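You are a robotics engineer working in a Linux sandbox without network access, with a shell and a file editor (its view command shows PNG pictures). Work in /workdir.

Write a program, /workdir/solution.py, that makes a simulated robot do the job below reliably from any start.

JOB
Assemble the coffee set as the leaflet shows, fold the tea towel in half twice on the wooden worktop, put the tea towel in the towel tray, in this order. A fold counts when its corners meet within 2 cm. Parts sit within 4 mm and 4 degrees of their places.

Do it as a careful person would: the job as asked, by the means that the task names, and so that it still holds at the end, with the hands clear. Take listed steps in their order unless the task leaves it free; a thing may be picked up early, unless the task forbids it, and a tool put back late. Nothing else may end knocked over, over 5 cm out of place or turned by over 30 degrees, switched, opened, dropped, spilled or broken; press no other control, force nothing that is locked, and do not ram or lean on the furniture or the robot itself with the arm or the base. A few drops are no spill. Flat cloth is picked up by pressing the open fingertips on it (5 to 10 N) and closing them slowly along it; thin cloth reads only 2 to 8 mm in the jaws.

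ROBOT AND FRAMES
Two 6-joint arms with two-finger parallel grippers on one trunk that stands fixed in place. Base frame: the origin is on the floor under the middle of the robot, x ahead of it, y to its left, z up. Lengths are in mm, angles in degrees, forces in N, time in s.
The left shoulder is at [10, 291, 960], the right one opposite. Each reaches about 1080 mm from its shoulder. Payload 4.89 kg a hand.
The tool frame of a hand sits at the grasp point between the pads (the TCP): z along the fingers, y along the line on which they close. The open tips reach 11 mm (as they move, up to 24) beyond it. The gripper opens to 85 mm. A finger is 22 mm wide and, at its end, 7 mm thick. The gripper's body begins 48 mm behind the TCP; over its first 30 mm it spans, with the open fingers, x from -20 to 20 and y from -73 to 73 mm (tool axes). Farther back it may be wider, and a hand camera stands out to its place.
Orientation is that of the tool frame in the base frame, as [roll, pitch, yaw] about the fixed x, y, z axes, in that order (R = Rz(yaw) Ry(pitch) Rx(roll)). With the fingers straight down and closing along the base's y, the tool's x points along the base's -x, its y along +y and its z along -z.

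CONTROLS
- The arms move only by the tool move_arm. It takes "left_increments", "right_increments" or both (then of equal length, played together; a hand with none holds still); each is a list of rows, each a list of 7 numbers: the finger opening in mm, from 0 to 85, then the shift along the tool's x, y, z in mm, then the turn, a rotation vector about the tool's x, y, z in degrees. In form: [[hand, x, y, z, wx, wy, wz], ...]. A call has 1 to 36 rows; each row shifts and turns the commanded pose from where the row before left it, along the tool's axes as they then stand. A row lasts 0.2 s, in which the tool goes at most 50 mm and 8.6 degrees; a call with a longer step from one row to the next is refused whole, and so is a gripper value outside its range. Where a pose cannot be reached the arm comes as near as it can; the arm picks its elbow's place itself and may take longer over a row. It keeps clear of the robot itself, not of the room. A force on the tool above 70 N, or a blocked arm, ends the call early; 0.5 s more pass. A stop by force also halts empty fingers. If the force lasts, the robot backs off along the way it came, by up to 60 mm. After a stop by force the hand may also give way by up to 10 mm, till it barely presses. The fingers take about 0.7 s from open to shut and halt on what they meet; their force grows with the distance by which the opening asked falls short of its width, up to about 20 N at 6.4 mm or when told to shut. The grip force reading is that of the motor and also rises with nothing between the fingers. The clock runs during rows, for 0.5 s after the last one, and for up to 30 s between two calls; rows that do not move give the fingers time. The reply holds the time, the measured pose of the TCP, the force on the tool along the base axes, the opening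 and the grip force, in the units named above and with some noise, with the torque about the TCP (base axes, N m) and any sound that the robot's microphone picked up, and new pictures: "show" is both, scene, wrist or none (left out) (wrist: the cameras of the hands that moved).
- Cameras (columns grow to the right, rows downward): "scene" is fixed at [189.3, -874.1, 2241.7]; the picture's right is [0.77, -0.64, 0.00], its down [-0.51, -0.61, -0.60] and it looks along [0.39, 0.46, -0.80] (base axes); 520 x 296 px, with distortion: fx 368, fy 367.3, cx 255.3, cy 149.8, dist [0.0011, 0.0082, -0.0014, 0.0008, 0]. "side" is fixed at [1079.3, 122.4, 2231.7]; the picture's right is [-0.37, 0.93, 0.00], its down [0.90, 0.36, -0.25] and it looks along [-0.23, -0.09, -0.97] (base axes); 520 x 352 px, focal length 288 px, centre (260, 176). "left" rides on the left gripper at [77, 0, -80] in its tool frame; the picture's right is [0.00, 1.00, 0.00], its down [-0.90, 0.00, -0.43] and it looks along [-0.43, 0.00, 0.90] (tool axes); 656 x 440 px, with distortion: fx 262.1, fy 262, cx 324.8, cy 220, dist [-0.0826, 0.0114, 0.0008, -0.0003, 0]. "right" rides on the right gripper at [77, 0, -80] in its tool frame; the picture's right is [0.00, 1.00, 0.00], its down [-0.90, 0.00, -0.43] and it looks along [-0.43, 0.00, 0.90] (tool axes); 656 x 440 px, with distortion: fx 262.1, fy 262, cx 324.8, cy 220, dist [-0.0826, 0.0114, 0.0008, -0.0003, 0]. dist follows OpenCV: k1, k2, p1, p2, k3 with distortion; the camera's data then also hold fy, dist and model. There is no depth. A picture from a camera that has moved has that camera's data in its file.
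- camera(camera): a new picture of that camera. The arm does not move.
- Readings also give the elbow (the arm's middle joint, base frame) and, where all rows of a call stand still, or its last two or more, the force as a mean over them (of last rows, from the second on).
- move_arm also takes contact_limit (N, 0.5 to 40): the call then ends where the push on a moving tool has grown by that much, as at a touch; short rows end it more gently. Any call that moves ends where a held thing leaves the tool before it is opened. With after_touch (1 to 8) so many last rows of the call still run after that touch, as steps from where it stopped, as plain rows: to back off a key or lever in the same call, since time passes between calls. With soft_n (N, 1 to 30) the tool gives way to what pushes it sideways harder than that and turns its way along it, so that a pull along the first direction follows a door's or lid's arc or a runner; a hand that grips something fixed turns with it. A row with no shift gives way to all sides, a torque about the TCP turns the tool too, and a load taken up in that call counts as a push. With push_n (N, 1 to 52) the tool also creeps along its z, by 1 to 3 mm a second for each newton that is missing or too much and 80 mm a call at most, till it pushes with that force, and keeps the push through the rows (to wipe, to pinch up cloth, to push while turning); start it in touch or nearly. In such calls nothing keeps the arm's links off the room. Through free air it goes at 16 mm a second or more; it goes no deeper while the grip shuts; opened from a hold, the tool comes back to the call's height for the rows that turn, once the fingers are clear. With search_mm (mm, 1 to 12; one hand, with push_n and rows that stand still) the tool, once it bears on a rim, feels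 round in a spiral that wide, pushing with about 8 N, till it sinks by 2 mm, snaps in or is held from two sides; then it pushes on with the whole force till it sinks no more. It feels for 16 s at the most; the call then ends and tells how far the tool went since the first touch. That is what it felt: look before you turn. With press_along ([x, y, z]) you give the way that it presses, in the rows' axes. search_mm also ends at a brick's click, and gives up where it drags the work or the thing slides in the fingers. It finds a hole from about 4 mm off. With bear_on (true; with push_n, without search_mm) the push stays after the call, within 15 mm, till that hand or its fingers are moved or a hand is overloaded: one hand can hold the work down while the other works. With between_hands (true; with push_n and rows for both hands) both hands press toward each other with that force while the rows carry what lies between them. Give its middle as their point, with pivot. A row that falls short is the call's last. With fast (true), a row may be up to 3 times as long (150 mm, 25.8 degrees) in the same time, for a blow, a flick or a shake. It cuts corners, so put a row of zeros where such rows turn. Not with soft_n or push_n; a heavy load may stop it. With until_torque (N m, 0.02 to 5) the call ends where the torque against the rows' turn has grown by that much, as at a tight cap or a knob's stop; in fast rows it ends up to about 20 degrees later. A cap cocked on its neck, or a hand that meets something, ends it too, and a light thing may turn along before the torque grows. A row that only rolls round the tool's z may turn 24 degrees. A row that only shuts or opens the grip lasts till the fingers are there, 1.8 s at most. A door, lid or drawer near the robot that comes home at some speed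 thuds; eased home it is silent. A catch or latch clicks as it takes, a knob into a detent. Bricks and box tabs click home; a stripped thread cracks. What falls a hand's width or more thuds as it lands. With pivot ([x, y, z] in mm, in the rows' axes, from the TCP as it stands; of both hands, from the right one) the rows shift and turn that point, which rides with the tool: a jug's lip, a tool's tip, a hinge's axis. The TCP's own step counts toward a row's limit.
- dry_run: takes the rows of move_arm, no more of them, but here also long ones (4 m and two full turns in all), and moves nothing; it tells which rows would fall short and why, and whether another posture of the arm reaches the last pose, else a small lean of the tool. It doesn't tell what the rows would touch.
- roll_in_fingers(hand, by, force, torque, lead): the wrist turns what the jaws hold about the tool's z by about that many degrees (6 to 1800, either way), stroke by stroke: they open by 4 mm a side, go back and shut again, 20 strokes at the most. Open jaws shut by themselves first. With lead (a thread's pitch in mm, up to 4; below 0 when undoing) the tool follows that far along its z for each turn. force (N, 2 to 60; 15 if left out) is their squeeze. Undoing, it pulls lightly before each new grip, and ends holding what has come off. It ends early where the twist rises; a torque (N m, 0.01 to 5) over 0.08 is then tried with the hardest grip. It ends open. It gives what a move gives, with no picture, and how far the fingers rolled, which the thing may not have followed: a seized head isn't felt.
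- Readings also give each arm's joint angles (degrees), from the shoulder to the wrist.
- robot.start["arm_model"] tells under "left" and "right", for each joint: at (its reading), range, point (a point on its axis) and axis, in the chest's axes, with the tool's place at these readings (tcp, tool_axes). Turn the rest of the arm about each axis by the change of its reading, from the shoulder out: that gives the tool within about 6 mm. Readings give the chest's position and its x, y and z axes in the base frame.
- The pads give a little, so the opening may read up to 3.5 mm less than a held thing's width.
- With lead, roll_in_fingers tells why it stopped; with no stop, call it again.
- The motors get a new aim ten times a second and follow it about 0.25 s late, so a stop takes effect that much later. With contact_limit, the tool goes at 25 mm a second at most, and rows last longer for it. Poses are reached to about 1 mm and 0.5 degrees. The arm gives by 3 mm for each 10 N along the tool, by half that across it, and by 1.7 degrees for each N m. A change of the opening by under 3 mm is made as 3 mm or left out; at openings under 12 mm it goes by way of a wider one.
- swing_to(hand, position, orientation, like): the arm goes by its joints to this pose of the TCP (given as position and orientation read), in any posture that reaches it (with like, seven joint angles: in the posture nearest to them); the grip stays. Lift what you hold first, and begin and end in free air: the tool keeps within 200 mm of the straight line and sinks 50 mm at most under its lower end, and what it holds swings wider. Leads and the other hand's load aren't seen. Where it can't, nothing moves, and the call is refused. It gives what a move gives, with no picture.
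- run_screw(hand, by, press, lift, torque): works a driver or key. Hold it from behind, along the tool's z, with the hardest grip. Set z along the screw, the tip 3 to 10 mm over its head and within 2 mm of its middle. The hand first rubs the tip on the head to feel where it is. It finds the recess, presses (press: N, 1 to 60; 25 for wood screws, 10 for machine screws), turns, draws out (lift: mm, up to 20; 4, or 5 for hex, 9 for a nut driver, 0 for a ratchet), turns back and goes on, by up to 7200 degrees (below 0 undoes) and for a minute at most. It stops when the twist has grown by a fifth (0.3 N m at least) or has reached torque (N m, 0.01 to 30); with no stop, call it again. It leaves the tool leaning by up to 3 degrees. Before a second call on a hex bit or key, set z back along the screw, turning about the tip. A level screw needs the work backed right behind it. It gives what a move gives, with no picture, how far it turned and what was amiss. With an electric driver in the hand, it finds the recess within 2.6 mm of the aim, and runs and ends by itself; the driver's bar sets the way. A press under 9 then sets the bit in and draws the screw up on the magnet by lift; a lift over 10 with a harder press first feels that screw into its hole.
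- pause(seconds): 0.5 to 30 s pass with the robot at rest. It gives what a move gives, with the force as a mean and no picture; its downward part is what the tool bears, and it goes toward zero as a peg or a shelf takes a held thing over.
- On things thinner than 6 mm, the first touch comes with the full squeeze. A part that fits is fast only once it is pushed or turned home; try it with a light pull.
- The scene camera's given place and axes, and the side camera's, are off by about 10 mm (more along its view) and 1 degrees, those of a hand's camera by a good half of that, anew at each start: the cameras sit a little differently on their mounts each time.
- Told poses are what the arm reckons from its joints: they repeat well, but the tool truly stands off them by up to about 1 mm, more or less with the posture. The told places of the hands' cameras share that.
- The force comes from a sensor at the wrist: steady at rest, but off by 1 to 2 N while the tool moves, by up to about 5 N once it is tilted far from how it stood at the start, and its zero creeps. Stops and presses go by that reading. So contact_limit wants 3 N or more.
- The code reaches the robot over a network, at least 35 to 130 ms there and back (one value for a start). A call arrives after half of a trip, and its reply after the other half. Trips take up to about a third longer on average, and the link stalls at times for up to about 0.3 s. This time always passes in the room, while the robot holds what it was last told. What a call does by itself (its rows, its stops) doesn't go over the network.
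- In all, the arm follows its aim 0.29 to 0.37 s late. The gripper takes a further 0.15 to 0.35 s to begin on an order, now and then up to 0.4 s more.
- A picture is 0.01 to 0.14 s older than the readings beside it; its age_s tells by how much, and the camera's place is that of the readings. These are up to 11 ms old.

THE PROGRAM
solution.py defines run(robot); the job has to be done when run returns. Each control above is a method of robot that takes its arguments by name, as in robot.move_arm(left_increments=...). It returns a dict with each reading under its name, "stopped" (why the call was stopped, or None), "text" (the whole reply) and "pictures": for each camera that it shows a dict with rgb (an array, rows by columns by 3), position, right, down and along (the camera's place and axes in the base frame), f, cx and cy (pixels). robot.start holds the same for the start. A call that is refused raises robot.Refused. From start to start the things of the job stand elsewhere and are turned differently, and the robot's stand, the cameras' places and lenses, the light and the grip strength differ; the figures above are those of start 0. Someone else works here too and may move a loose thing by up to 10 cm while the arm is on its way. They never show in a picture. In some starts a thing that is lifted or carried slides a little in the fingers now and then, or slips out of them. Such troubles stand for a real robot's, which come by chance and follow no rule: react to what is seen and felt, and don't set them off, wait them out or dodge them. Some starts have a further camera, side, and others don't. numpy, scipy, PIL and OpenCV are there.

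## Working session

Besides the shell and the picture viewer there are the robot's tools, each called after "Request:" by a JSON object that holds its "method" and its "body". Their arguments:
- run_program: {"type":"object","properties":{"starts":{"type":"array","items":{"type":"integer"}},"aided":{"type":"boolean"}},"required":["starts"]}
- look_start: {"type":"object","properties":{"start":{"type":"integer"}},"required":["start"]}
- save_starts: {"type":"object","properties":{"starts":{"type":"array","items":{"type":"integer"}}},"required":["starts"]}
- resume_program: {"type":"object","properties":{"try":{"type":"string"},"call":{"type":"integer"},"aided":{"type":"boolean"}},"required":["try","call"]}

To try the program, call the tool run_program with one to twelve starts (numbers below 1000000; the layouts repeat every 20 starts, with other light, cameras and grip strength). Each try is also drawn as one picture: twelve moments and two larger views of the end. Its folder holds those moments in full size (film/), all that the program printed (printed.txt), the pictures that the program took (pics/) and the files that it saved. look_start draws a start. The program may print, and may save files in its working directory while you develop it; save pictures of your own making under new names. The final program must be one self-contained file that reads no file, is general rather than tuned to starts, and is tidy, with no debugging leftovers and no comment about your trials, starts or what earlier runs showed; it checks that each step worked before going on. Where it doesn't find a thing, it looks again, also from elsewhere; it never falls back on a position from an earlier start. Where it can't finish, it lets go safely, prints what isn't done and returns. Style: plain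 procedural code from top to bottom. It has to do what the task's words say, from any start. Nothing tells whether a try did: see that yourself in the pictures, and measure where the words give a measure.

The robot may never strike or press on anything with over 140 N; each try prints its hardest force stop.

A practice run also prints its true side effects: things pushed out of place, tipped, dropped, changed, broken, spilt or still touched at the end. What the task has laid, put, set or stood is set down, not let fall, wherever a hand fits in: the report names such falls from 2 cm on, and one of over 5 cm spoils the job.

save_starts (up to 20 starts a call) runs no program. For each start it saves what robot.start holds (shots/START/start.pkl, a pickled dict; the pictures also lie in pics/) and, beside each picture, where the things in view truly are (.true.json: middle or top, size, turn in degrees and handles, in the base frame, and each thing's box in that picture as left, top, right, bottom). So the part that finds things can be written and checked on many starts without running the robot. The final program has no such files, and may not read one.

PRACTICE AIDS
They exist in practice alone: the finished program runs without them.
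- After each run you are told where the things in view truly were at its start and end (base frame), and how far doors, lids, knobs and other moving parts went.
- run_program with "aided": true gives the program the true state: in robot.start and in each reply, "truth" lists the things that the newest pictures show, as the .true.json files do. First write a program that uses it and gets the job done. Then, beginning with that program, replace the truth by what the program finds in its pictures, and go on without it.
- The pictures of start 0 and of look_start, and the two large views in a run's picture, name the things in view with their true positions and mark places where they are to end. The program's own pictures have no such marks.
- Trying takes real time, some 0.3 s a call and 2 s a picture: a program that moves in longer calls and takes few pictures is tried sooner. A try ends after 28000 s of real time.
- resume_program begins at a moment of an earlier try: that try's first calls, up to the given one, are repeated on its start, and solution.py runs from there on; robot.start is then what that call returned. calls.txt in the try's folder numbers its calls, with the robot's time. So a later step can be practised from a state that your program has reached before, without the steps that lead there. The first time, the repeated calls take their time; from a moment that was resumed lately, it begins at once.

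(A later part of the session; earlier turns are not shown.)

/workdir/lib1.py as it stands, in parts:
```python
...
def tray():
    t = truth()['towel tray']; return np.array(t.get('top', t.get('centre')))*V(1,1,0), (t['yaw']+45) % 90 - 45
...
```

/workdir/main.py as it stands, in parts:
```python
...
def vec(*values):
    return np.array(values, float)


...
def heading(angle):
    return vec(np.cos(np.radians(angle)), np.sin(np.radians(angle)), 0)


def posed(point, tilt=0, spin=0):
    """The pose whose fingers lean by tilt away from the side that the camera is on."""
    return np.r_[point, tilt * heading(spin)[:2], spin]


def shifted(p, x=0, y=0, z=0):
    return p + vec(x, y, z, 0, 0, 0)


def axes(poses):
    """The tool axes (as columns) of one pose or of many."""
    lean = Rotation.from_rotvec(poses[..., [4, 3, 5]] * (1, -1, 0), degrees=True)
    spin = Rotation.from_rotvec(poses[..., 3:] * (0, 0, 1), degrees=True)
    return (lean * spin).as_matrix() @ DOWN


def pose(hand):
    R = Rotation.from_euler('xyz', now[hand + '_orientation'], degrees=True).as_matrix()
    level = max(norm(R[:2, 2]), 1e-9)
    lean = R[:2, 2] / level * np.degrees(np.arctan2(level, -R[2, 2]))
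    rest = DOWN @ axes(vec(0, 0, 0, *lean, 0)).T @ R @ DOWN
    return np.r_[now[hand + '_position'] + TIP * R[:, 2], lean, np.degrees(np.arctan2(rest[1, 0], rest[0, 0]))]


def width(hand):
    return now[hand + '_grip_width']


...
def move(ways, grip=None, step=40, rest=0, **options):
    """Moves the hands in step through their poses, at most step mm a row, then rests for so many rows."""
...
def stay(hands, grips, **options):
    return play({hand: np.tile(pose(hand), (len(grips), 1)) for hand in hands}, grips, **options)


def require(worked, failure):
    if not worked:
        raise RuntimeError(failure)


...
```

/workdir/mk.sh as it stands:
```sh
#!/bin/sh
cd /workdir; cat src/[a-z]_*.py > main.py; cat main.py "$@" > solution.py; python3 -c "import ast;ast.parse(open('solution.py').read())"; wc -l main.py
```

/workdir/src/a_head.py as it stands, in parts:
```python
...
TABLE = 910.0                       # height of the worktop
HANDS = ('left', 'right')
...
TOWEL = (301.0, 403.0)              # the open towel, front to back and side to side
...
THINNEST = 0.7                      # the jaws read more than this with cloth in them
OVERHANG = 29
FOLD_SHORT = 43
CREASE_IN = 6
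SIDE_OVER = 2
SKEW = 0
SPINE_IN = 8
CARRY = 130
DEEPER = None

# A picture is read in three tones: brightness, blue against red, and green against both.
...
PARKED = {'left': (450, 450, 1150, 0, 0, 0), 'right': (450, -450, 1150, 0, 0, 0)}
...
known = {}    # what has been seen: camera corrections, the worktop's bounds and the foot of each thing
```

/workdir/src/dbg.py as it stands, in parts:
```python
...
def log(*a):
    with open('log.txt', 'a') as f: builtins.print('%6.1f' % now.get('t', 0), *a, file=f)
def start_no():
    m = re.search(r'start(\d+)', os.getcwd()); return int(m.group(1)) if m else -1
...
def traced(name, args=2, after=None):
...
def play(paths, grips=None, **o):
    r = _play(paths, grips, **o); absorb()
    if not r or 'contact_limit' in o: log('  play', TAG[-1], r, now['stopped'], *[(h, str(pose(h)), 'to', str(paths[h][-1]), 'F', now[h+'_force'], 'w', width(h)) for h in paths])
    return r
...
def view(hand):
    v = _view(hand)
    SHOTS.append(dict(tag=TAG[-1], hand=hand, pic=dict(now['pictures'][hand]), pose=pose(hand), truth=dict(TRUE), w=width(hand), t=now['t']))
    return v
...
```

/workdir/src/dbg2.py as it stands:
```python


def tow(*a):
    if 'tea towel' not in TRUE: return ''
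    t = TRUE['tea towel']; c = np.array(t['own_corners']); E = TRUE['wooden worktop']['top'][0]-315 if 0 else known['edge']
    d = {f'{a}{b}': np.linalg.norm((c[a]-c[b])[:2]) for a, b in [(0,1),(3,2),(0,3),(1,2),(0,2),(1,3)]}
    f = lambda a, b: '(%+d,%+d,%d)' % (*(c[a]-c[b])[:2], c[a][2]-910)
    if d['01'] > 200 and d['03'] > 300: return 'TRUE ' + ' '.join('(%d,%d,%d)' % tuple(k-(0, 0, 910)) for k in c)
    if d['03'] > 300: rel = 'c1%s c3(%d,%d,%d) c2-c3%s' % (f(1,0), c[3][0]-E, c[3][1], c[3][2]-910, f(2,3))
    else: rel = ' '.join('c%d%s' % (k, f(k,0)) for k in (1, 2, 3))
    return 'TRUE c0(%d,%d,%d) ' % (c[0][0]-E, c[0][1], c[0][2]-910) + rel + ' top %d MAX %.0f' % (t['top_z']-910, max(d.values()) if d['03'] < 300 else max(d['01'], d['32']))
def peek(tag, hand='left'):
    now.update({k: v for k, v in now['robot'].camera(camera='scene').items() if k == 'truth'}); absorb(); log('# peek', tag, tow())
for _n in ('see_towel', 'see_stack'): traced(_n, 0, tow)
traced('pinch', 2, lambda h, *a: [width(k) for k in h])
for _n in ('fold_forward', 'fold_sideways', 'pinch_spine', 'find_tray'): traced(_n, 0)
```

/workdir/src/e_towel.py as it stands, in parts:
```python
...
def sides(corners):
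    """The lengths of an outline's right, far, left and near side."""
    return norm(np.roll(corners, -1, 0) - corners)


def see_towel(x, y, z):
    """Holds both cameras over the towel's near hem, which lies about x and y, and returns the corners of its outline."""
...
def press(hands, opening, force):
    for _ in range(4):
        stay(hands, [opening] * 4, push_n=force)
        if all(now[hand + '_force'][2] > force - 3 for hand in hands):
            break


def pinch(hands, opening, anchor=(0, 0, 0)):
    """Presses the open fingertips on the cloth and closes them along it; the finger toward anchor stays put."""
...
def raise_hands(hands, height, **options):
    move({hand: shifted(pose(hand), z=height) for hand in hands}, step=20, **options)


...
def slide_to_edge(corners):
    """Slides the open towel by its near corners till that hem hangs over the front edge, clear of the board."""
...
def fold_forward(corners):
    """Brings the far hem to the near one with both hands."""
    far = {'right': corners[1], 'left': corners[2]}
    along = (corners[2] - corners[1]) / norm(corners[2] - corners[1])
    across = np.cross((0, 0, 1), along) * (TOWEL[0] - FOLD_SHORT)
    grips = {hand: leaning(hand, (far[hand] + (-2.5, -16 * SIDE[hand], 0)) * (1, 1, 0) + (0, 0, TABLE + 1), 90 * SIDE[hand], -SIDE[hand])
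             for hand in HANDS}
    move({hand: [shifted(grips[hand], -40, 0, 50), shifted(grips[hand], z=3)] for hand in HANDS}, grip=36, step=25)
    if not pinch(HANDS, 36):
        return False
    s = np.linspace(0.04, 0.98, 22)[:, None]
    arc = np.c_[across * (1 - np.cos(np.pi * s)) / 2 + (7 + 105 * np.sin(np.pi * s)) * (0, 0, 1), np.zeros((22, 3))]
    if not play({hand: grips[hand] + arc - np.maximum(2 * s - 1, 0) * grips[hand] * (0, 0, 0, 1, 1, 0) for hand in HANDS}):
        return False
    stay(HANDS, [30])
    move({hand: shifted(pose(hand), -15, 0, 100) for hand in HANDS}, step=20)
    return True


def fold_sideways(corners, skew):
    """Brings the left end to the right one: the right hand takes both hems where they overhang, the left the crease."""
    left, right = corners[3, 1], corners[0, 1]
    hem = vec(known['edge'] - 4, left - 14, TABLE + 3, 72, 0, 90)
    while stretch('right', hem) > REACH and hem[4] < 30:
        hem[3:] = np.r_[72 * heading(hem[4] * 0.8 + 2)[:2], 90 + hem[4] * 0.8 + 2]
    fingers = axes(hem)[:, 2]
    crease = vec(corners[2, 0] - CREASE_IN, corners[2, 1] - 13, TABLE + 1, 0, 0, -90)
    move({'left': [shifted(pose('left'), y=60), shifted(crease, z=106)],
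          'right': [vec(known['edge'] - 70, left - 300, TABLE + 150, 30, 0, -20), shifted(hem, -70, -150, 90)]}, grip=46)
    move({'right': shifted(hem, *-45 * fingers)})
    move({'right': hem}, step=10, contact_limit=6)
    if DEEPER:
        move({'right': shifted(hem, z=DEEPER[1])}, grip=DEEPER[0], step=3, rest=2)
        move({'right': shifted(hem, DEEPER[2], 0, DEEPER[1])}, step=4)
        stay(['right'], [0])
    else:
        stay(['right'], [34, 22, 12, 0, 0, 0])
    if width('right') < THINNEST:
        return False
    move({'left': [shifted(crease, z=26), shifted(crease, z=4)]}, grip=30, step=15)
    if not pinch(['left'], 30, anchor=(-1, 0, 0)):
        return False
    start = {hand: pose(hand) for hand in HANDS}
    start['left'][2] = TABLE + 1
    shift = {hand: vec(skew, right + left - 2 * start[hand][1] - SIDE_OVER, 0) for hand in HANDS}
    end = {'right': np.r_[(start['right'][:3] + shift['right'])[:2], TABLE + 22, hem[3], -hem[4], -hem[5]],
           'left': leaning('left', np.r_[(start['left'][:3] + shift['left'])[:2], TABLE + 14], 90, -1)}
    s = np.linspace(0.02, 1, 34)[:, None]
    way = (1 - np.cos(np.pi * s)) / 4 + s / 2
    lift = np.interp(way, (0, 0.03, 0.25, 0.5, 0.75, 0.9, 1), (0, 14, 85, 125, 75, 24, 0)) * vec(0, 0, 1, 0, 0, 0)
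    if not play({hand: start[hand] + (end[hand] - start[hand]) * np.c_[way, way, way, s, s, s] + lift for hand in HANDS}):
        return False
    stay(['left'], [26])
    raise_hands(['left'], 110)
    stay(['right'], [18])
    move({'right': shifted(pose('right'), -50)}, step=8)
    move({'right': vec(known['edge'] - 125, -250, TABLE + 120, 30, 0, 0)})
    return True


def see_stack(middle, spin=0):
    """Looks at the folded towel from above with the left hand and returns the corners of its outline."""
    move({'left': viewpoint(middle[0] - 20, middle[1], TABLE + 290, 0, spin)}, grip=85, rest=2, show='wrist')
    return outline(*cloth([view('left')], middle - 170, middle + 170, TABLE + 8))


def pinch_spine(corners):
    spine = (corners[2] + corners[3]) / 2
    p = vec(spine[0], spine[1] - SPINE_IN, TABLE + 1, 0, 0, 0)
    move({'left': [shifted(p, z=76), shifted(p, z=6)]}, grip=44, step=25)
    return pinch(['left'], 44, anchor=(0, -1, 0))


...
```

```bash
cd /workdir; python3 - <<'EOF'
s=open('src/a_head.py').read()
s=s.replace("SIDE_OVER = 2\n","SIDE_OVER = 12\nFOLD_LEAN = 35\nFOLD_BIAS = -4\nHEM_AT = 100\nSTACK_OUT = 24\n").replace("SPINE_IN = 8\nCARRY = 130\nDEEPER = None\n","CARRY = 205\nDRAGS = True\n")
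open('src/a_head.py','w').write(s)
s=open('src/e_towel.py').read()
a=s.index("    s = np.linspace(0.04, 0.98, 22)"); b=s.index("def fold_sideways")
s=s[:a]+'''    s = np.linspace(0.04, 0.98, 22)[:, None]
    arc = np.c_[(across + FOLD_BIAS * along) * (1 - np.cos(np.pi * s)) / 2 + (7 + 105 * np.sin(np.pi * s)) * (0, 0, 1),
                FOLD_LEAN * s * (1, 0, 0)]
    if not play({hand: grips[hand] + arc - np.maximum(2 * s - 1, 0) * grips[hand] * (0, 0, 0, 1, 1, 0) for hand in HANDS}):
        return False
    stay(HANDS, [20])
    move({hand: [shifted(pose(hand), -25, 0, 15), shifted(pose(hand), -60, 0, 100)] for hand in HANDS}, step=12)
    return True


def take_hems(hand, hem):
    """Closes the level fingers on the hems that overhang at this pose, lifts them a little and grips them deeper in."""
    move({hand: shifted(hem, *-45 * axes(hem)[:, 2])}, grip=46)
    move({hand: hem}, step=10, contact_limit=6)
    move({hand: shifted(hem, z=12)}, grip=16, step=3, rest=2)
    move({hand: shifted(hem, 12, 0, 12)}, step=4)
    stay([hand], [0])
    return width(hand) > THINNEST


'''+s[b:]
a=s.index("    move({'right': shifted(hem, *-45 * fingers)})"); b=s.index("    move({'left': [shifted(crease, z=26)")
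s=s[:a]+"    if not take_hems('right', hem):\n        return False\n"+s[b:]
s=s.replace("    fingers = axes(hem)[:, 2]\n","")
s=s.replace("move({'right': vec(known['edge'] - 125, -250, TABLE + 120, 30, 0, 0)})","move({'right': [vec(known['edge'] - 125, -250, TABLE + 120, 30, 0, 0), vec(*PARKED['right'])]})")
a=s.index("def pinch_spine")
s=s[:a]+'''def push_stack(corners, x):
    """Slides the folded towel under the open fingertips till its near side lies at this x."""
    middle = corners.mean(0)
    p = posed((*middle[:2], TABLE + 8))
    move({'left': [shifted(p, z=70), p]}, grip=70, step=25)
    press(['left'], 70, 5)
    shift = x - corners[[0, 3], 0].mean()
    move({'left': shifted(pose('left'), shift)}, step=6, push_n=5)
    raise_hands(['left'], 80)
    return see_stack(middle + (shift, 0, 0))


def lay_in_tray(corners):
    """Takes the folded towel by its overhanging hems, lets it hang and lays it down from the far end of the tray."""
    middle, turn = known['tray']
    hem = vec(known['edge'] - 4, corners[0, 1] + HEM_AT, TABLE + 3, 72, 0, 90)
    move({'left': [vec(known['edge'] - 60, hem[1], TABLE + 160, 40, 0, 45), shifted(hem, -70, 0, 60)]}, grip=46)
    if not take_hems('left', hem):
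        return None
    aside = middle + (hem[1] - corners[:, 1].mean()) * heading(turn + 90)
    up = [np.r_[hem[:3] + (x, 0, z), tilt, 0, 90] for x, z, tilt in ((30, 60, 66), (75, 130, 58), (120, CARRY, 50))]
    down = [np.r_[aside + x * heading(turn) + (0, 0, z), 50 * heading(turn)[:2], 90 + turn]
            for x, z in ((70, CARRY), (60, 150), (-10, 60), (-55, 24))]
    if not move({'left': up + down}, step=14):
        return None
    stay(['left'], [18])
    move({'left': [shifted(pose('left'), -35, 0, 22), shifted(pose('left'), -70, 0, 120)]}, step=10)
    return see_stack(middle)


def towel():
    corners = see_towel(*known['towel'][[0, 3], :2].mean(0), 2)
    require(abs(sides(corners)[3] - TOWEL[1]) < 15, 'size 0')
    corners = slide_to_edge(corners)
    require(abs(sides(corners)[1] - TOWEL[1]) < 15, 'size 1')
    skew = corners[1, 0] - corners[2, 0]
    require(fold_forward(corners), 'no grip')
    corners = see_towel(known['edge'], corners[:, 1].mean(), 7)
    require(abs(sides(corners)[1] - TOWEL[1]) < 25, 'size 2')
    require(fold_sideways(corners, skew + SKEW), 'no grip')
    corners = see_stack(vec(known['edge'] + 60, corners[0, 1] + 100, 0))
    if DRAGS:
        corners = push_stack(corners, known['edge'] + 10)
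        corners = push_stack(corners, known['edge'] - STACK_OUT)
    lay_in_tray(corners)


'''
open('src/e_towel.py','w').write(s)
s=open('src/dbg2.py').read()
s=s.replace("'pinch_spine', ","").replace("traced('pinch', 2,","traced('take_hems', 1, lambda h, *a: width(h))\ntraced('pinch', 2,")
open('src/dbg2.py','w').write(s)
EOF
cat > tmp/var.py <<'EOF'

def assemble(): pass
V = start_no()//20 % 3
if V == 0: DRAGS = False; HEM_AT = 60
if V == 2: HEM_AT = 70
EOF
./mk.sh src/dbg.py src/dbg2.py tmp/var.py; cat > cl.sh <<'EOF'
#!/bin/sh
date; for d in runs/$1_*; do echo == $d; grep -v -E "find_|survey|calib|fold_.* -> True|over$|play take_hems.* True" $d/log.txt | sed 's/cpu [0-9.]* //' | tail -n +${2:-3} | cut -c1-${3:-200}; done
EOF
chmod +x cl.sh
```

```text
871 main.py
```

Request:
{"method": "run_program", "body": {"starts": [0,2,6,20,22,26,40,42,46], "aided": true}}

```text
start 0: the program ran to its end; ended at 158 s after 47 calls; force stops 0; side effects: none; picture: runs/026_start0/film.png
truly, at the start (base frame, mm): serving board middle [790.0, -372.0, 916.0], turned -84.0 degrees; tasting glass middle [705.0, -215.0, 945.0], turned 51.0 degrees; filter saucer middle [912.0, -424.0, 919.0], turned -157.0 degrees; filter chamber middle [664.0, -522.0, 936.0], turned 176.0 degrees; filter press middle [765.0, -549.0, 930.0], turned -149.0 degrees; filter lid middle [666.0, -414.0, 923.0], turned 2.0 degrees; milk pot middle [814.0, -162.0, 932.0], turned -63.0 degrees; tea towel middle [883.0, 91.0, 911.0], its own corners [[720.0, -110.0, 911.0], [1021.0, -120.0, 911.0], [1039.0, 283.0, 911.0], [738.0, 292.0, 911.0]], 100% lying open; wooden worktop top [890.0, -9.0, 910.0], turned -90.0 degrees; towel tray top [823.0, 460.0, 914.0], turned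 -91.0 degrees
truly, at the end (base frame, mm): serving board middle [790.0, -372.0, 916.0], turned -84.0 degrees; tasting glass middle [705.0, -215.0, 945.0], turned 51.0 degrees; filter saucer middle [912.0, -424.0, 919.0], turned -157.0 degrees; filter chamber middle [664.0, -522.0, 936.0], turned 176.0 degrees; filter press middle [765.0, -549.0, 930.0], turned -149.0 degrees; filter lid middle [666.0, -414.0, 923.0], turned 2.0 degrees; milk pot middle [814.0, -162.0, 932.0], turned -63.0 degrees; tea towel middle [823.0, 434.0, 927.0], its own corners [[744.0, 391.0, 915.0], [742.0, 372.0, 924.0], [744.0, 372.0, 923.0], [756.0, 368.0, 928.0]], 17% lying open; wooden worktop top [890.0, -9.0, 910.0], turned -90.0 degrees; towel tray top [819.0, 460.0, 914.0], turned -91.0 degrees; towel tray middle [819.0, 460.0, 925.0], turned -91.0 degrees; washing-up liquid middle [1120.0, 380.0, 1022.0], turned -90.0 degrees
truly, parts that move: top sink unit drawer slides from 0 (shut) to 475 (open) mm: 0 at the start, 0 to 0 on the way, 0 at the end; second sink unit drawer slides from 0 (shut) to 475 (open) mm: 0 at the start, 0 to 0 on the way, 0 at the end; third sink unit drawer slides from 0 (shut) to 475 (open) mm: 0 at the start, 0 to 0 on the way, 0 at the end

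start 2: the program ran to its end; ended at 160 s after 47 calls; force stops 0; side effects: none; picture: runs/026_start2/film.png
truly, at the start (base frame, mm): serving board middle [737.0, -395.0, 916.0], turned -85.0 degrees; tasting glass middle [905.0, -456.0, 945.0], turned 89.0 degrees; filter saucer middle [837.0, -570.0, 919.0], turned -160.0 degrees; filter chamber middle [891.0, -311.0, 936.0], turned -90.0 degrees; filter press middle [638.0, -535.0, 930.0], turned -180.0 degrees; filter lid middle [624.0, -246.0, 923.0], turned 11.0 degrees; milk pot middle [862.0, -215.0, 932.0], turned -155.0 degrees; tea towel middle [817.0, 44.0, 911.0], its own corners [[659.0, -161.0, 911.0], [961.0, -163.0, 911.0], [968.0, 240.0, 911.0], [667.0, 241.0, 911.0]], 100% lying open; wooden worktop top [890.0, -59.0, 910.0], turned -90.0 degrees; towel tray top [803.0, 401.0, 914.0], turned -89.0 degrees
truly, at the end (base frame, mm): serving board middle [737.0, -395.0, 916.0], turned -85.0 degrees; tasting glass middle [905.0, -456.0, 945.0], turned 89.0 degrees; filter saucer middle [837.0, -570.0, 919.0], turned -160.0 degrees; filter chamber middle [891.0, -311.0, 936.0], turned -90.0 degrees; filter press middle [638.0, -535.0, 930.0], turned -180.0 degrees; filter lid middle [624.0, -246.0, 923.0], turned 11.0 degrees; milk pot middle [862.0, -215.0, 932.0], turned -155.0 degrees; tea towel middle [800.0, 370.0, 926.0], its own corners [[713.0, 323.0, 915.0], [719.0, 315.0, 921.0], [725.0, 311.0, 918.0], [731.0, 307.0, 928.0]], 16% lying open; wooden worktop top [890.0, -59.0, 910.0], turned -90.0 degrees; towel tray top [799.0, 401.0, 914.0], turned -89.0 degrees; towel tray middle [799.0, 401.0, 925.0], turned -89.0 degrees; washing-up liquid middle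 [1120.0, 330.0, 1022.0], turned -90.0 degrees
truly, parts that move: top sink unit drawer slides from 0 (shut) to 475 (open) mm: 0 at the start, 0 to 0 on the way, 0 at the end; tap spout turns from 0 (shut) to 60 (open) degrees: 0 at the start, 0 to 0 on the way, 0 at the end; second sink unit drawer slides from 0 (shut) to 475 (open) mm: 0 at the start, 0 to 0 on the way, 0 at the end; third sink unit drawer slides from 0 (shut) to 475 (open) mm: 0 at the start, 0 to 0 on the way, 0 at the end

start 6: the program ran to its end; ended at 158 s after 47 calls; force stops 0; side effects: none; picture: runs/026_start6/film.png
truly, at the start (base frame, mm): serving board middle [795.0, -364.0, 916.0], turned -99.0 degrees; tasting glass middle [906.0, -289.0, 945.0], turned -164.0 degrees; filter saucer middle [816.0, -512.0, 919.0], turned 9.0 degrees; filter chamber middle [808.0, -159.0, 936.0], turned 131.0 degrees; filter press middle [692.0, -501.0, 931.0], turned 27.0 degrees; filter lid middle [898.0, -374.0, 923.0], turned -174.0 degrees; milk pot middle [658.0, -427.0, 932.0], turned -5.0 degrees; tea towel middle [870.0, 101.0, 911.0], its own corners [[712.0, -104.0, 911.0], [1013.0, -107.0, 911.0], [1022.0, 296.0, 911.0], [721.0, 298.0, 911.0]], 100% lying open; wooden worktop top [890.0, -9.0, 910.0], turned -90.0 degrees; towel tray top [762.0, 459.0, 914.0], turned -91.0 degrees
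truly, at the end (base frame, mm): serving board middle [795.0, -364.0, 916.0], turned -99.0 degrees; tasting glass middle [906.0, -289.0, 945.0], turned -164.0 degrees; filter saucer middle [816.0, -512.0, 919.0], turned 9.0 degrees; filter chamber middle [808.0, -159.0, 936.0], turned 131.0 degrees; filter press middle [692.0, -501.0, 931.0], turned 27.0 degrees; filter lid middle [898.0, -374.0, 923.0], turned -174.0 degrees; milk pot middle [658.0, -427.0, 932.0], turned -5.0 degrees; tea towel middle [767.0, 429.0, 926.0], its own corners [[683.0, 398.0, 915.0], [680.0, 377.0, 925.0], [686.0, 377.0, 920.0], [695.0, 372.0, 929.0]], 17% lying open; wooden worktop top [890.0, -9.0, 910.0], turned -90.0 degrees; towel tray top [762.0, 459.0, 914.0], turned -91.0 degrees; towel tray middle [762.0, 459.0, 925.0], turned -91.0 degrees; washing-up liquid middle [1120.0, 380.0, 1022.0], turned -90.0 degrees
truly, parts that move: top sink unit drawer slides from 0 (shut) to 475 (open) mm: 0 at the start, 0 to 0 on the way, 0 at the end; second sink unit drawer slides from 0 (shut) to 475 (open) mm: 0 at the start, 0 to 0 on the way, 0 at the end; third sink unit drawer slides from 0 (shut) to 475 (open) mm: 0 at the start, 0 to 0 on the way, 0 at the end

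start 20: the program ran to its end; ended at 191 s after 59 calls; force stops 0; side effects: none; picture: runs/026_start20/film.png
truly, at the start (base frame, mm): serving board middle [790.0, -372.0, 916.0], turned -84.0 degrees; tasting glass middle [705.0, -215.0, 945.0], turned 51.0 degrees; filter saucer middle [912.0, -424.0, 919.0], turned -157.0 degrees; filter chamber middle [664.0, -522.0, 936.0], turned 176.0 degrees; filter press middle [765.0, -549.0, 930.0], turned -149.0 degrees; filter lid middle [666.0, -414.0, 923.0], turned 2.0 degrees; milk pot middle [814.0, -162.0, 932.0], turned -63.0 degrees; tea towel middle [883.0, 91.0, 911.0], its own corners [[720.0, -110.0, 911.0], [1021.0, -120.0, 911.0], [1039.0, 283.0, 911.0], [738.0, 292.0, 911.0]], 100% lying open; wooden worktop top [890.0, -9.0, 910.0], turned -90.0 degrees; towel tray top [823.0, 460.0, 914.0], turned -91.0 degrees
truly, at the end (base frame, mm): serving board middle [790.0, -372.0, 916.0], turned -84.0 degrees; tasting glass middle [705.0, -215.0, 945.0], turned 51.0 degrees; filter saucer middle [912.0, -424.0, 919.0], turned -157.0 degrees; filter chamber middle [664.0, -522.0, 936.0], turned 176.0 degrees; filter press middle [765.0, -549.0, 930.0], turned -149.0 degrees; filter lid middle [666.0, -414.0, 923.0], turned 2.0 degrees; milk pot middle [814.0, -162.0, 932.0], turned -63.0 degrees; tea towel middle [819.0, 458.0, 928.0], its own corners [[752.0, 458.0, 922.0], [750.0, 450.0, 918.0], [752.0, 458.0, 920.0], [753.0, 388.0, 915.0]], 17% lying open; wooden worktop top [890.0, -9.0, 910.0], turned -90.0 degrees; towel tray top [822.0, 460.0, 914.0], turned -91.0 degrees; towel tray middle [822.0, 460.0, 925.0], turned -91.0 degrees; washing-up liquid middle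 [1120.0, 380.0, 1022.0], turned -90.0 degrees
truly, parts that move: top sink unit drawer slides from 0 (shut) to 475 (open) mm: 0 at the start, 0 to 0 on the way, 0 at the end; second sink unit drawer slides from 0 (shut) to 475 (open) mm: 0 at the start, 0 to 0 on the way, 0 at the end; third sink unit drawer slides from 0 (shut) to 475 (open) mm: 0 at the start, 0 to 0 on the way, 0 at the end

start 22: the program ran to its end; ended at 179 s after 59 calls; force stops 0; side effects: none; picture: runs/026_start22/film.png
truly, at the start (base frame, mm): serving board middle [737.0, -395.0, 916.0], turned -85.0 degrees; tasting glass middle [905.0, -456.0, 945.0], turned 89.0 degrees; filter saucer middle [837.0, -570.0, 919.0], turned -160.0 degrees; filter chamber middle [891.0, -311.0, 936.0], turned -90.0 degrees; filter press middle [638.0, -535.0, 930.0], turned -180.0 degrees; filter lid middle [624.0, -246.0, 923.0], turned 11.0 degrees; milk pot middle [862.0, -215.0, 932.0], turned -155.0 degrees; tea towel middle [817.0, 44.0, 911.0], its own corners [[659.0, -161.0, 911.0], [961.0, -163.0, 911.0], [968.0, 240.0, 911.0], [667.0, 241.0, 911.0]], 100% lying open; wooden worktop top [890.0, -59.0, 910.0], turned -90.0 degrees; towel tray top [803.0, 401.0, 914.0], turned -89.0 degrees
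truly, at the end (base frame, mm): serving board middle [737.0, -395.0, 916.0], turned -85.0 degrees; tasting glass middle [905.0, -456.0, 945.0], turned 89.0 degrees; filter saucer middle [837.0, -570.0, 919.0], turned -160.0 degrees; filter chamber middle [891.0, -311.0, 936.0], turned -90.0 degrees; filter press middle [638.0, -535.0, 930.0], turned -180.0 degrees; filter lid middle [624.0, -246.0, 923.0], turned 11.0 degrees; milk pot middle [862.0, -215.0, 932.0], turned -155.0 degrees; tea towel middle [795.0, 396.0, 926.0], its own corners [[724.0, 404.0, 915.0], [744.0, 372.0, 916.0], [717.0, 357.0, 917.0], [736.0, 311.0, 915.0]], 20% lying open; wooden worktop top [890.0, -59.0, 910.0], turned -90.0 degrees; towel tray top [800.0, 401.0, 914.0], turned -89.0 degrees; towel tray middle [800.0, 401.0, 925.0], turned -89.0 degrees; washing-up liquid middle [1120.0, 330.0, 1022.0], turned -90.0 degrees
truly, parts that move: top sink unit drawer slides from 0 (shut) to 475 (open) mm: 0 at the start, 0 to 0 on the way, 0 at the end; tap spout turns from 0 (shut) to 60 (open) degrees: 0 at the start, 0 to 0 on the way, 0 at the end; second sink unit drawer slides from 0 (shut) to 475 (open) mm: 0 at the start, 0 to 0 on the way, 0 at the end; third sink unit drawer slides from 0 (shut) to 475 (open) mm: 0 at the start, 0 to 0 on the way, 0 at the end

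start 26: the program ran to its end; ended at 184 s after 59 calls; force stops 0; side effects: none; picture: runs/026_start26/film.png
truly, at the start (base frame, mm): serving board middle [795.0, -364.0, 916.0], turned -99.0 degrees; tasting glass middle [906.0, -289.0, 945.0], turned -164.0 degrees; filter saucer middle [816.0, -512.0, 919.0], turned 9.0 degrees; filter chamber middle [808.0, -159.0, 936.0], turned 131.0 degrees; filter press middle [692.0, -501.0, 931.0], turned 27.0 degrees; filter lid middle [898.0, -374.0, 923.0], turned -174.0 degrees; milk pot middle [658.0, -427.0, 932.0], turned -5.0 degrees; tea towel middle [870.0, 101.0, 911.0], its own corners [[712.0, -104.0, 911.0], [1013.0, -107.0, 911.0], [1022.0, 296.0, 911.0], [721.0, 298.0, 911.0]], 100% lying open; wooden worktop top [890.0, -9.0, 910.0], turned -90.0 degrees; towel tray top [762.0, 459.0, 914.0], turned -91.0 degrees
truly, at the end (base frame, mm): serving board middle [795.0, -364.0, 916.0], turned -99.0 degrees; tasting glass middle [906.0, -289.0, 945.0], turned -164.0 degrees; filter saucer middle [816.0, -512.0, 919.0], turned 9.0 degrees; filter chamber middle [808.0, -159.0, 936.0], turned 131.0 degrees; filter press middle [692.0, -501.0, 931.0], turned 27.0 degrees; filter lid middle [898.0, -374.0, 923.0], turned -174.0 degrees; milk pot middle [658.0, -427.0, 932.0], turned -5.0 degrees; tea towel middle [769.0, 456.0, 928.0], its own corners [[822.0, 350.0, 915.0], [701.0, 445.0, 915.0], [689.0, 424.0, 923.0], [697.0, 371.0, 915.0]], 20% lying open; wooden worktop top [890.0, -9.0, 910.0], turned -90.0 degrees; towel tray top [759.0, 459.0, 914.0], turned -91.0 degrees; towel tray middle [759.0, 459.0, 925.0], turned -91.0 degrees; washing-up liquid middle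 [1120.0, 380.0, 1022.0], turned -90.0 degrees
truly, parts that move: top sink unit drawer slides from 0 (shut) to 475 (open) mm: 0 at the start, 0 to 0 on the way, 0 at the end; second sink unit drawer slides from 0 (shut) to 475 (open) mm: 0 at the start, 0 to 0 on the way, 0 at the end; third sink unit drawer slides from 0 (shut) to 475 (open) mm: 0 at the start, 0 to 0 on the way, 0 at the end

start 40: the program ran to its end; ended at 109 s after 30 calls; force stops 0; side effects: tea towel is still touched; picture: runs/026_start40/film.png
truly, at the start (base frame, mm): serving board middle [790.0, -372.0, 916.0], turned -84.0 degrees; tasting glass middle [705.0, -215.0, 945.0], turned 51.0 degrees; filter saucer middle [912.0, -424.0, 919.0], turned -157.0 degrees; filter chamber middle [664.0, -522.0, 936.0], turned 176.0 degrees; filter press middle [765.0, -549.0, 930.0], turned -149.0 degrees; filter lid middle [666.0, -414.0, 923.0], turned 2.0 degrees; milk pot middle [814.0, -162.0, 932.0], turned -63.0 degrees; tea towel middle [883.0, 91.0, 911.0], its own corners [[720.0, -110.0, 911.0], [1021.0, -120.0, 911.0], [1039.0, 283.0, 911.0], [738.0, 292.0, 911.0]], 100% lying open; wooden worktop top [890.0, -9.0, 910.0], turned -90.0 degrees; towel tray top [823.0, 460.0, 914.0], turned -91.0 degrees
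truly, at the end (base frame, mm): serving board middle [790.0, -372.0, 916.0], turned -84.0 degrees; tasting glass middle [705.0, -215.0, 945.0], turned 51.0 degrees; filter saucer middle [912.0, -424.0, 919.0], turned -157.0 degrees; filter chamber middle [664.0, -522.0, 936.0], turned 176.0 degrees; filter press middle [765.0, -549.0, 930.0], turned -149.0 degrees; filter lid middle [666.0, -414.0, 923.0], turned 2.0 degrees; milk pot middle [814.0, -162.0, 932.0], turned -63.0 degrees; tea towel middle [644.0, 41.0, 933.0], its own corners [[561.0, -109.0, 903.0], [564.0, -107.0, 917.0], [622.0, 57.0, 934.0], [648.0, 144.0, 943.0]], 30% lying open; wooden worktop top [890.0, -9.0, 910.0], turned -90.0 degrees; towel tray top [823.0, 460.0, 914.0], turned -91.0 degrees; top sink unit drawer middle [822.0, -154.0, 777.0], slid to 0.0 (shut 0.0, open 475.0); towel tray middle [823.0, 460.0, 925.0], turned -91.0 degrees
truly, parts that move: top sink unit drawer slides from 0 (shut) to 475 (open) mm: 0 at the start, 0 to 0 on the way, 0 at the end; second sink unit drawer slides from 0 (shut) to 475 (open) mm: 0 at the start, 0 to 0 on the way, 0 at the end; third sink unit drawer slides from 0 (shut) to 475 (open) mm: 0 at the start, 0 to 0 on the way, 0 at the end

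start 42: the program ran to its end; ended at 175 s after 59 calls; force stops 0; side effects: none; picture: runs/026_start42/film.png
truly, at the start (base frame, mm): serving board middle [737.0, -395.0, 916.0], turned -85.0 degrees; tasting glass middle [905.0, -456.0, 945.0], turned 89.0 degrees; filter saucer middle [837.0, -570.0, 919.0], turned -160.0 degrees; filter chamber middle [891.0, -311.0, 936.0], turned -90.0 degrees; filter press middle [638.0, -535.0, 930.0], turned -180.0 degrees; filter lid middle [624.0, -246.0, 923.0], turned 11.0 degrees; milk pot middle [862.0, -215.0, 932.0], turned -155.0 degrees; tea towel middle [817.0, 44.0, 911.0], its own corners [[659.0, -161.0, 911.0], [961.0, -163.0, 911.0], [968.0, 240.0, 911.0], [667.0, 241.0, 911.0]], 100% lying open; wooden worktop top [890.0, -59.0, 910.0], turned -90.0 degrees; towel tray top [803.0, 401.0, 914.0], turned -89.0 degrees
truly, at the end (base frame, mm): serving board middle [737.0, -395.0, 916.0], turned -85.0 degrees; tasting glass middle [905.0, -456.0, 945.0], turned 89.0 degrees; filter saucer middle [837.0, -570.0, 919.0], turned -160.0 degrees; filter chamber middle [891.0, -311.0, 936.0], turned -90.0 degrees; filter press middle [638.0, -535.0, 930.0], turned -180.0 degrees; filter lid middle [624.0, -246.0, 923.0], turned 11.0 degrees; milk pot middle [862.0, -215.0, 932.0], turned -155.0 degrees; tea towel middle [800.0, 379.0, 926.0], its own corners [[724.0, 311.0, 915.0], [727.0, 310.0, 924.0], [724.0, 312.0, 918.0], [727.0, 311.0, 928.0]], 18% lying open; wooden worktop top [890.0, -59.0, 910.0], turned -90.0 degrees; towel tray top [802.0, 401.0, 914.0], turned -89.0 degrees; towel tray middle [802.0, 401.0, 925.0], turned -89.0 degrees; washing-up liquid middle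 [1120.0, 330.0, 1022.0], turned -90.0 degrees
truly, parts that move: top sink unit drawer slides from 0 (shut) to 475 (open) mm: 0 at the start, 0 to 0 on the way, 0 at the end; tap spout turns from 0 (shut) to 60 (open) degrees: 0 at the start, 0 to 0 on the way, 0 at the end; second sink unit drawer slides from 0 (shut) to 475 (open) mm: 0 at the start, 0 to 0 on the way, 0 at the end; third sink unit drawer slides from 0 (shut) to 475 (open) mm: 0 at the start, 0 to 0 on the way, 0 at the end

start 46: the program ran to its end; ended at 179 s after 61 calls; force stops 0; side effects: none; picture: runs/026_start46/film.png
truly, at the start (base frame, mm): serving board middle [795.0, -364.0, 916.0], turned -99.0 degrees; tasting glass middle [906.0, -289.0, 945.0], turned -164.0 degrees; filter saucer middle [816.0, -512.0, 919.0], turned 9.0 degrees; filter chamber middle [808.0, -159.0, 936.0], turned 131.0 degrees; filter press middle [692.0, -501.0, 931.0], turned 27.0 degrees; filter lid middle [898.0, -374.0, 923.0], turned -174.0 degrees; milk pot middle [658.0, -427.0, 932.0], turned -5.0 degrees; tea towel middle [870.0, 101.0, 911.0], its own corners [[712.0, -104.0, 911.0], [1013.0, -107.0, 911.0], [1022.0, 296.0, 911.0], [721.0, 298.0, 911.0]], 100% lying open; wooden worktop top [890.0, -9.0, 910.0], turned -90.0 degrees; towel tray top [762.0, 459.0, 914.0], turned -91.0 degrees
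truly, at the end (base frame, mm): serving board middle [795.0, -364.0, 916.0], turned -99.0 degrees; tasting glass middle [906.0, -289.0, 945.0], turned -164.0 degrees; filter saucer middle [816.0, -512.0, 919.0], turned 9.0 degrees; filter chamber middle [808.0, -159.0, 936.0], turned 131.0 degrees; filter press middle [692.0, -501.0, 931.0], turned 27.0 degrees; filter lid middle [898.0, -374.0, 923.0], turned -174.0 degrees; milk pot middle [658.0, -427.0, 932.0], turned -5.0 degrees; tea towel middle [758.0, 442.0, 925.0], its own corners [[667.0, 376.0, 915.0], [676.0, 372.0, 926.0], [682.0, 376.0, 922.0], [702.0, 445.0, 937.0]], 18% lying open; wooden worktop top [890.0, -9.0, 910.0], turned -90.0 degrees; towel tray top [761.0, 459.0, 914.0], turned -91.0 degrees; towel tray middle [761.0, 459.0, 925.0], turned -91.0 degrees; washing-up liquid middle [1120.0, 380.0, 1022.0], turned -90.0 degrees
truly, parts that move: top sink unit drawer slides from 0 (shut) to 475 (open) mm: 0 at the start, 0 to 0 on the way, 0 at the end; second sink unit drawer slides from 0 (shut) to 475 (open) mm: 0 at the start, 0 to 0 on the way, 0 at the end; third sink unit drawer slides from 0 (shut) to 475 (open) mm: 0 at the start, 0 to 0 on the way, 0 at the end
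```

```bash
cd /workdir; ./cl.sh 026
```

```text
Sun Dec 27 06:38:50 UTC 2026
== runs/026_start0
  57.4 # pinch [left,right] 36 -> True [2.3, 2.3]
  71.7 # see_towel -> (562,-105) (702,-106) (701,299) (553,288) TRUE c0(-13,-113,-7) c1(+6,+2,8) c3(-12,289,-2) c2-c3(-7,-2,7) top 16 MAX 7
  87.5 # take_hems right -> True 7.1
  94.0 # pinch [left] 30 -> True [7.6]
 117.8 # see_stack -> (554,-119) (698,-127) (715,73) (553,80) TRUE c0(-13,-117,-14) c1(+1,+1,3) c2(-2,+1,1) c3(+9,-2,8) top 22 MAX 11
 131.7 # take_hems left -> True 3.6
 157.5 # see_stack -> (720,349) (886,353) (887,519) (727,469) TRUE c0(170,391,5) c1(-2,-19,14) c2(+0,-19,13) c3(+12,-23,18) top 38 MAX 26
== runs/026_start2
  57.4 # pinch [left,right] 36 -> True [1.9, 1.9]
  71.3 # see_towel -> (563,-156) (704,-157) (701,248) (554,236) TRUE c0(-13,-163,-8) c1(+4,+2,8) c3(-12,240,-2) c2-c3(-6,-4,8) top 15 MAX 7
  90.8 # take_hems right -> True 8.0
  97.1 # pinch [left] 30 -> True [5.1]
 121.0 # see_stack -> (554,-175) (697,-184) (723,10) (562,25) TRUE c0(-14,-170,-15) c1(-2,-1,1) c2(-5,-2,0) c3(+3,-3,8) top 22 MAX 8
 134.6 # take_hems left -> True 3.5
 159.9 # see_stack -> (701,286) (869,298) (885,437) (704,404) TRUE c0(139,323,5) c1(+6,-8,11) c2(+12,-12,8) c3(+18,-16,18) top 41 MAX 24
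== runs/026_start20
  62.7 # pinch [left,right] 36 -> True [1.9, 1.9]
  77.0 # see_towel -> (564,-107) (707,-105) (701,298) (555,287) TRUE c0(-12,-114,-4) c1(+10,+2,11) c3(-13,288,-2) c2-c3(-5,-2,9) top 15 MAX 10
  97.0 # take_hems right -> True 7.0
 103.7 # pinch [left] 30 -> True [8.5]
 128.4 # see_stack -> (560,-137) (707,-145) (725,48) (564,62) TRUE c0(-13,-126,-8) c1(+1,+0,6) c2(+6,+2,2) c3(+10,-10,14) top 29 MAX 14
 139.5 # see_stack -> (578,-142) (714,-146) (747,48) (577,60) TRUE c0(6,-127,1) c1(+5,+1,11) c2(+7,-11,1) c3(+11,-11,13) top 28 MAX 16
 150.8 # see_stack -> (556,-145) (691,-147) (720,48) (559,62) TRUE c0(-14,-127,-13) c1(-3,+0,1) c2(+5,-12,-7) c3(+3,-11,6) top 28 MAX 14
 164.8 # take_hems left -> True 3.3
 190.9 # see_stack -> (713,421) (897,383) (886,533) (739,519) TRUE c0(177,458,12) c1(-2,-8,8) c2(+0,+0,10) c3(+1,-70,5) top 39 MAX 70
== runs/026_start22
  56.4 # pinch [left,right] 36 -> True [1.9, 1.9]
  70.8 # see_towel -> (564,-154) (704,-155) (703,248) (554,237) TRUE c0(-14,-162,-6) c1(+4,+1,9) c3(-12,241,-2) c2-c3(-8,-4,4) top 15 MAX 9
  90.3 # take_hems right -> True 7.7
  96.5 # pinch [left] 30 -> True [4.5]
 119.7 # see_stack -> (553,-168) (699,-176) (711,24) (551,30) TRUE c0(-13,-166,-16) c1(-4,+0,0) c2(-7,+0,-2) c3(+2,+5,6) top 26 MAX 10
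 130.7 # see_stack -> (581,-170) (729,-177) (742,24) (578,31) TRUE c0(9,-166,1) c1(+7,+0,12) c2(+3,+0,11) c3(+12,+6,16) top 26 MAX 13
 141.2 # see_stack -> (555,-168) (701,-176) (714,24) (554,31) TRUE c0(-12,-166,-13) c1(-1,+0,3) c2(-5,+0,1) c3(+4,+5,8) top 26 MAX 10
 154.5 # take_hems left -> True 2.9
 179.4 # see_stack -> (705,287) (858,303) (859,484) (705,441) TRUE c0(149,404,5) c1(+20,-32,6) c2(-7,-47,7) c3(+12,-93,5) top 35 MAX 94
== runs/026_start26
  58.5 # pinch [left,right] 36 -> True [1.9, 1.9]
  72.5 # see_towel -> (562,-106) (703,-105) (699,298) (551,285) TRUE c0(-12,-114,-6) c1(+2,+3,8) c3(-13,288,-5) c2-c3(-8,-2,2) top 16 MAX 8
  92.4 # take_hems right -> True 6.5
  98.8 # pinch [left] 30 -> True [6.0]
 122.4 # see_stack -> (554,-133) (701,-138) (720,57) (558,70) TRUE c0(-13,-119,-12) c1(-1,+2,3) c2(-4,+3,1) c3(+6,-10,15) top 27 MAX 16
 133.3 # see_stack -> (577,-132) (729,-137) (747,57) (578,70) TRUE c0(10,-119,1) c1(+5,+2,12) c2(+1,-6,1) c3(+10,-10,22) top 28 MAX 14
 144.3 # see_stack -> (553,-133) (700,-140) (720,57) (559,70) TRUE c0(-13,-119,-11) c1(+0,+2,3) c2(+1,-8,-8) c3(+3,-11,10) top 29 MAX 13
 158.6 # take_hems left -> True 2.9
 184.3 # see_stack -> (660,396) (822,348) (846,544) (678,495) TRUE c0(248,350,5) c1(-121,+95,5) c2(-133,+74,13) c3(-125,+21,5) top 41 MAX 154
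== runs/026_start40
  63.2 # pinch [left,right] 36 -> True [1.9, 1.9]
  77.6 # see_towel -> (562,-106) (704,-105) (698,300) (551,287) TRUE c0(-11,-112,-5) c1(+4,+2,9) c3(-13,290,-5) c2-c3(-7,-2,4) top 16 MAX 7
  98.1 # take_hems right -> True 8.0
 104.7 # pinch [left] 30 -> True [7.7]
 109.0   play fold_sideways  False stopped in row 19 (right hand): the held thing left the tool; the commanded pose is now the measured one ('left', '[ 679.1   71.5 1032.8   -0.     0.1    4.5]', 'to'
 109.0 # fold_sideways -> False 
 109.0 # PRINT Not done: no grip
== runs/026_start42
  55.6 # pinch [left,right] 36 -> True [2.3, 2.3]
  69.5 # see_towel -> (563,-156) (706,-156) (703,248) (557,238) TRUE c0(-13,-163,-4) c1(+8,+1,10) c3(-12,239,0) c2-c3(-4,-2,10) top 15 MAX 8
  84.6 # take_hems right -> True 2.7
  90.9 # pinch [left] 30 -> True [4.2]
 114.4 # see_stack -> (558,-171) (700,-182) (721,14) (560,26) TRUE c0(-12,-170,-13) c1(-1,+0,3) c2(-4,+2,-3) c3(-2,+2,9) top 21 MAX 4
 125.3 # see_stack -> (581,-172) (726,-183) (746,15) (578,26) TRUE c0(7,-170,1) c1(+6,+1,12) c2(+1,+3,8) c3(+6,+3,16) top 21 MAX 7
 136.0 # see_stack -> (556,-171) (698,-182) (718,15) (558,27) TRUE c0(-13,-170,-15) c1(-3,+0,1) c2(-5,+3,-6) c3(-4,+2,7) top 21 MAX 6
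 149.7 # take_hems left -> True 3.4
 175.1 # see_stack -> (696,286) (865,294) (867,463) (697,410) TRUE c0(149,311,5) c1(+3,-1,14) c2(+0,+1,8) c3(+3,+0,18) top 39 MAX 4
== runs/026_start46
  55.8 # pinch [left,right] 36 -> True [1.9, 1.9]
  69.3 # see_towel -> (558,-105) (698,-107) (703,296) (554,286) TRUE c0(-16,-112,-12) c1(+1,+1,4) c3(-10,289,-1) c2-c3(-11,-3,4) top 16 MAX 11
  88.3 # take_hems right -> True 8.1
  94.4 # pinch [left] 30 -> True [7.8]
 117.3 # see_stack -> (554,-119) (695,-129) (713,66) (554,78) TRUE c0(-15,-120,-20) c1(-5,+0,-5) c2(+2,+4,-6) c3(+13,+79,5) top 23 MAX 81
 129.2 # see_stack -> (578,-121) (725,-129) (743,66) (578,78) TRUE c0(3,-120,1) c1(+6,+0,12) c2(+11,+4,7) c3(+25,+80,5) top 22 MAX 84
 140.8 # see_stack -> (555,-119) (697,-129) (716,67) (557,78) TRUE c0(-16,-119,-17) c1(-3,-1,-2) c2(+4,+4,-4) c3(+17,+79,6) top 23 MAX 82
 154.1 # take_hems left -> True 3.1
 178.6 # see_stack -> (667,349) (820,351) (825,527) (661,467) TRUE c0(92,376,5) c1(+9,-4,16) c2(+15,+0,12) c3(+35,+69,27) top 40 MAX 77
== runs/026_start6
  56.2 # pinch [left,right] 36 -> True [2.5, 2.5]
  70.0 # see_towel -> (562,-106) (704,-105) (702,299) (552,287) TRUE c0(-13,-111,-6) c1(+9,+1,10) c3(-11,291,-3) c2-c3(-9,-4,5) top 15 MAX 10
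  89.8 # take_hems right -> True 7.6
  96.1 # pinch [left] 30 -> True [6.1]
 119.6 # see_stack -> (554,-121) (698,-135) (727,60) (566,79) TRUE c0(-16,-116,-16) c1(+0,-1,1) c2(-1,-1,3) c3(+11,-3,10) top 24 MAX 12
 133.2 # take_hems left -> True 3.6
 158.2 # see_stack -> (664,354) (830,346) (834,510) (659,445) TRUE c0(109,398,5) c1(-3,-21,15) c2(+3,-21,10) c3(+12,-26,19) top 38 MAX 29
```

```bash
cd /workdir; python3 - <<'EOF'
s=open('src/a_head.py').read()
s=s.replace("OVERHANG = 29","OVERHANG = 35").replace("FOLD_BIAS = -4\nHEM_AT = 100\nSTACK_OUT = 24\n","FOLD_BIAS = -2\nSPINE_DEPTH = 30\nHEM_OPEN = 60\n").replace("CARRY = 205\nDRAGS = True\n","UP = [(0, 30), (0, 130)]\nDOWN_WAY = [(-130, 130), (-40, 130), (50, 80), (97, 22)]\n").replace("SIDE_OVER = 12","SIDE_OVER = 15")
open('src/a_head.py','w').write(s)
s=open('src/e_towel.py').read()
a=s.index("def take_hems"); b=s.index("def fold_sideways")
s=s[:a]+'''def take_hems(hand, hem):
    """Closes the level fingers on the hems that overhang at this pose."""
    move({hand: shifted(hem, *-45 * axes(hem)[:, 2])}, grip=HEM_OPEN)
    move({hand: hem}, step=10, contact_limit=6)
    stay([hand], [46, 34, 22, 12, 0, 0, 0], show='wrist')
    view(hand)
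    return width(hand) > THINNEST


'''+s[b:]
s=s.replace("hem = vec(known['edge'] - 4, left - 14","hem = vec(known['edge'] - 2, left - 14")
a=s.index("def lay_in_tray"); b=s.index("def towel()")
s=s[:a]+'''def lay_in_tray(corners):
    """Pinches the folded towel at its spine, lifts it and lays it down from the near side of the tray."""
    middle, turn = known['tray']
    spine = (corners[2] + corners[3]) / 2
    p = vec(spine[0], spine[1] - SPINE_DEPTH / 2 + 7, TABLE + 1, 0, 0, 0)
    move({'left': [shifted(p, z=76), shifted(p, z=6)]}, grip=SPINE_DEPTH + 14, step=25)
    if not pinch(['left'], SPINE_DEPTH + 14, anchor=(0, -1, 0)):
        return None
    start = pose('left')
    lane = np.clip((start[:3] - middle) @ heading(turn), -35, 35)
    up = [posed((start[0], start[1] + y, TABLE + z)) for y, z in UP]
    down = [posed(middle + lane * heading(turn) + y * heading(turn + 90) + (0, 0, z), 0, turn) for y, z in DOWN_WAY]
    if not move({'left': up + down}, step=14):
        return None
    stay(['left'], [24])
    raise_hands(['left'], 120)
    return see_stack(middle + lane * heading(turn))


'''+s[b:]
a=s.index("    if DRAGS:"); b=s.index("    lay_in_tray(corners)")
s=s[:a]+"    corners = push_stack(corners, known['edge'] + 60)\n"+s[b:]
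open('src/e_towel.py','w').write(s)
EOF
cat > tmp/var.py <<'EOF'

def assemble(): pass
V = start_no()//20 % 4
if V in (1, 2):
    UP = [(-15, 30), (-60, 90), (-120, 160), (-140, 228)]; DOWN_WAY = [(-90, 228), (-85, 190), (-55, 150), (22, 75), (94, 22)]
if V in (2, 3): SPINE_DEPTH = 20; DOWN_WAY[-1] = (102, 22)
if start_no() % 20 == 2: OVERHANG = 32
EOF
./mk.sh src/dbg.py src/dbg2.py tmp/var.py
```

```text
869 main.py
```

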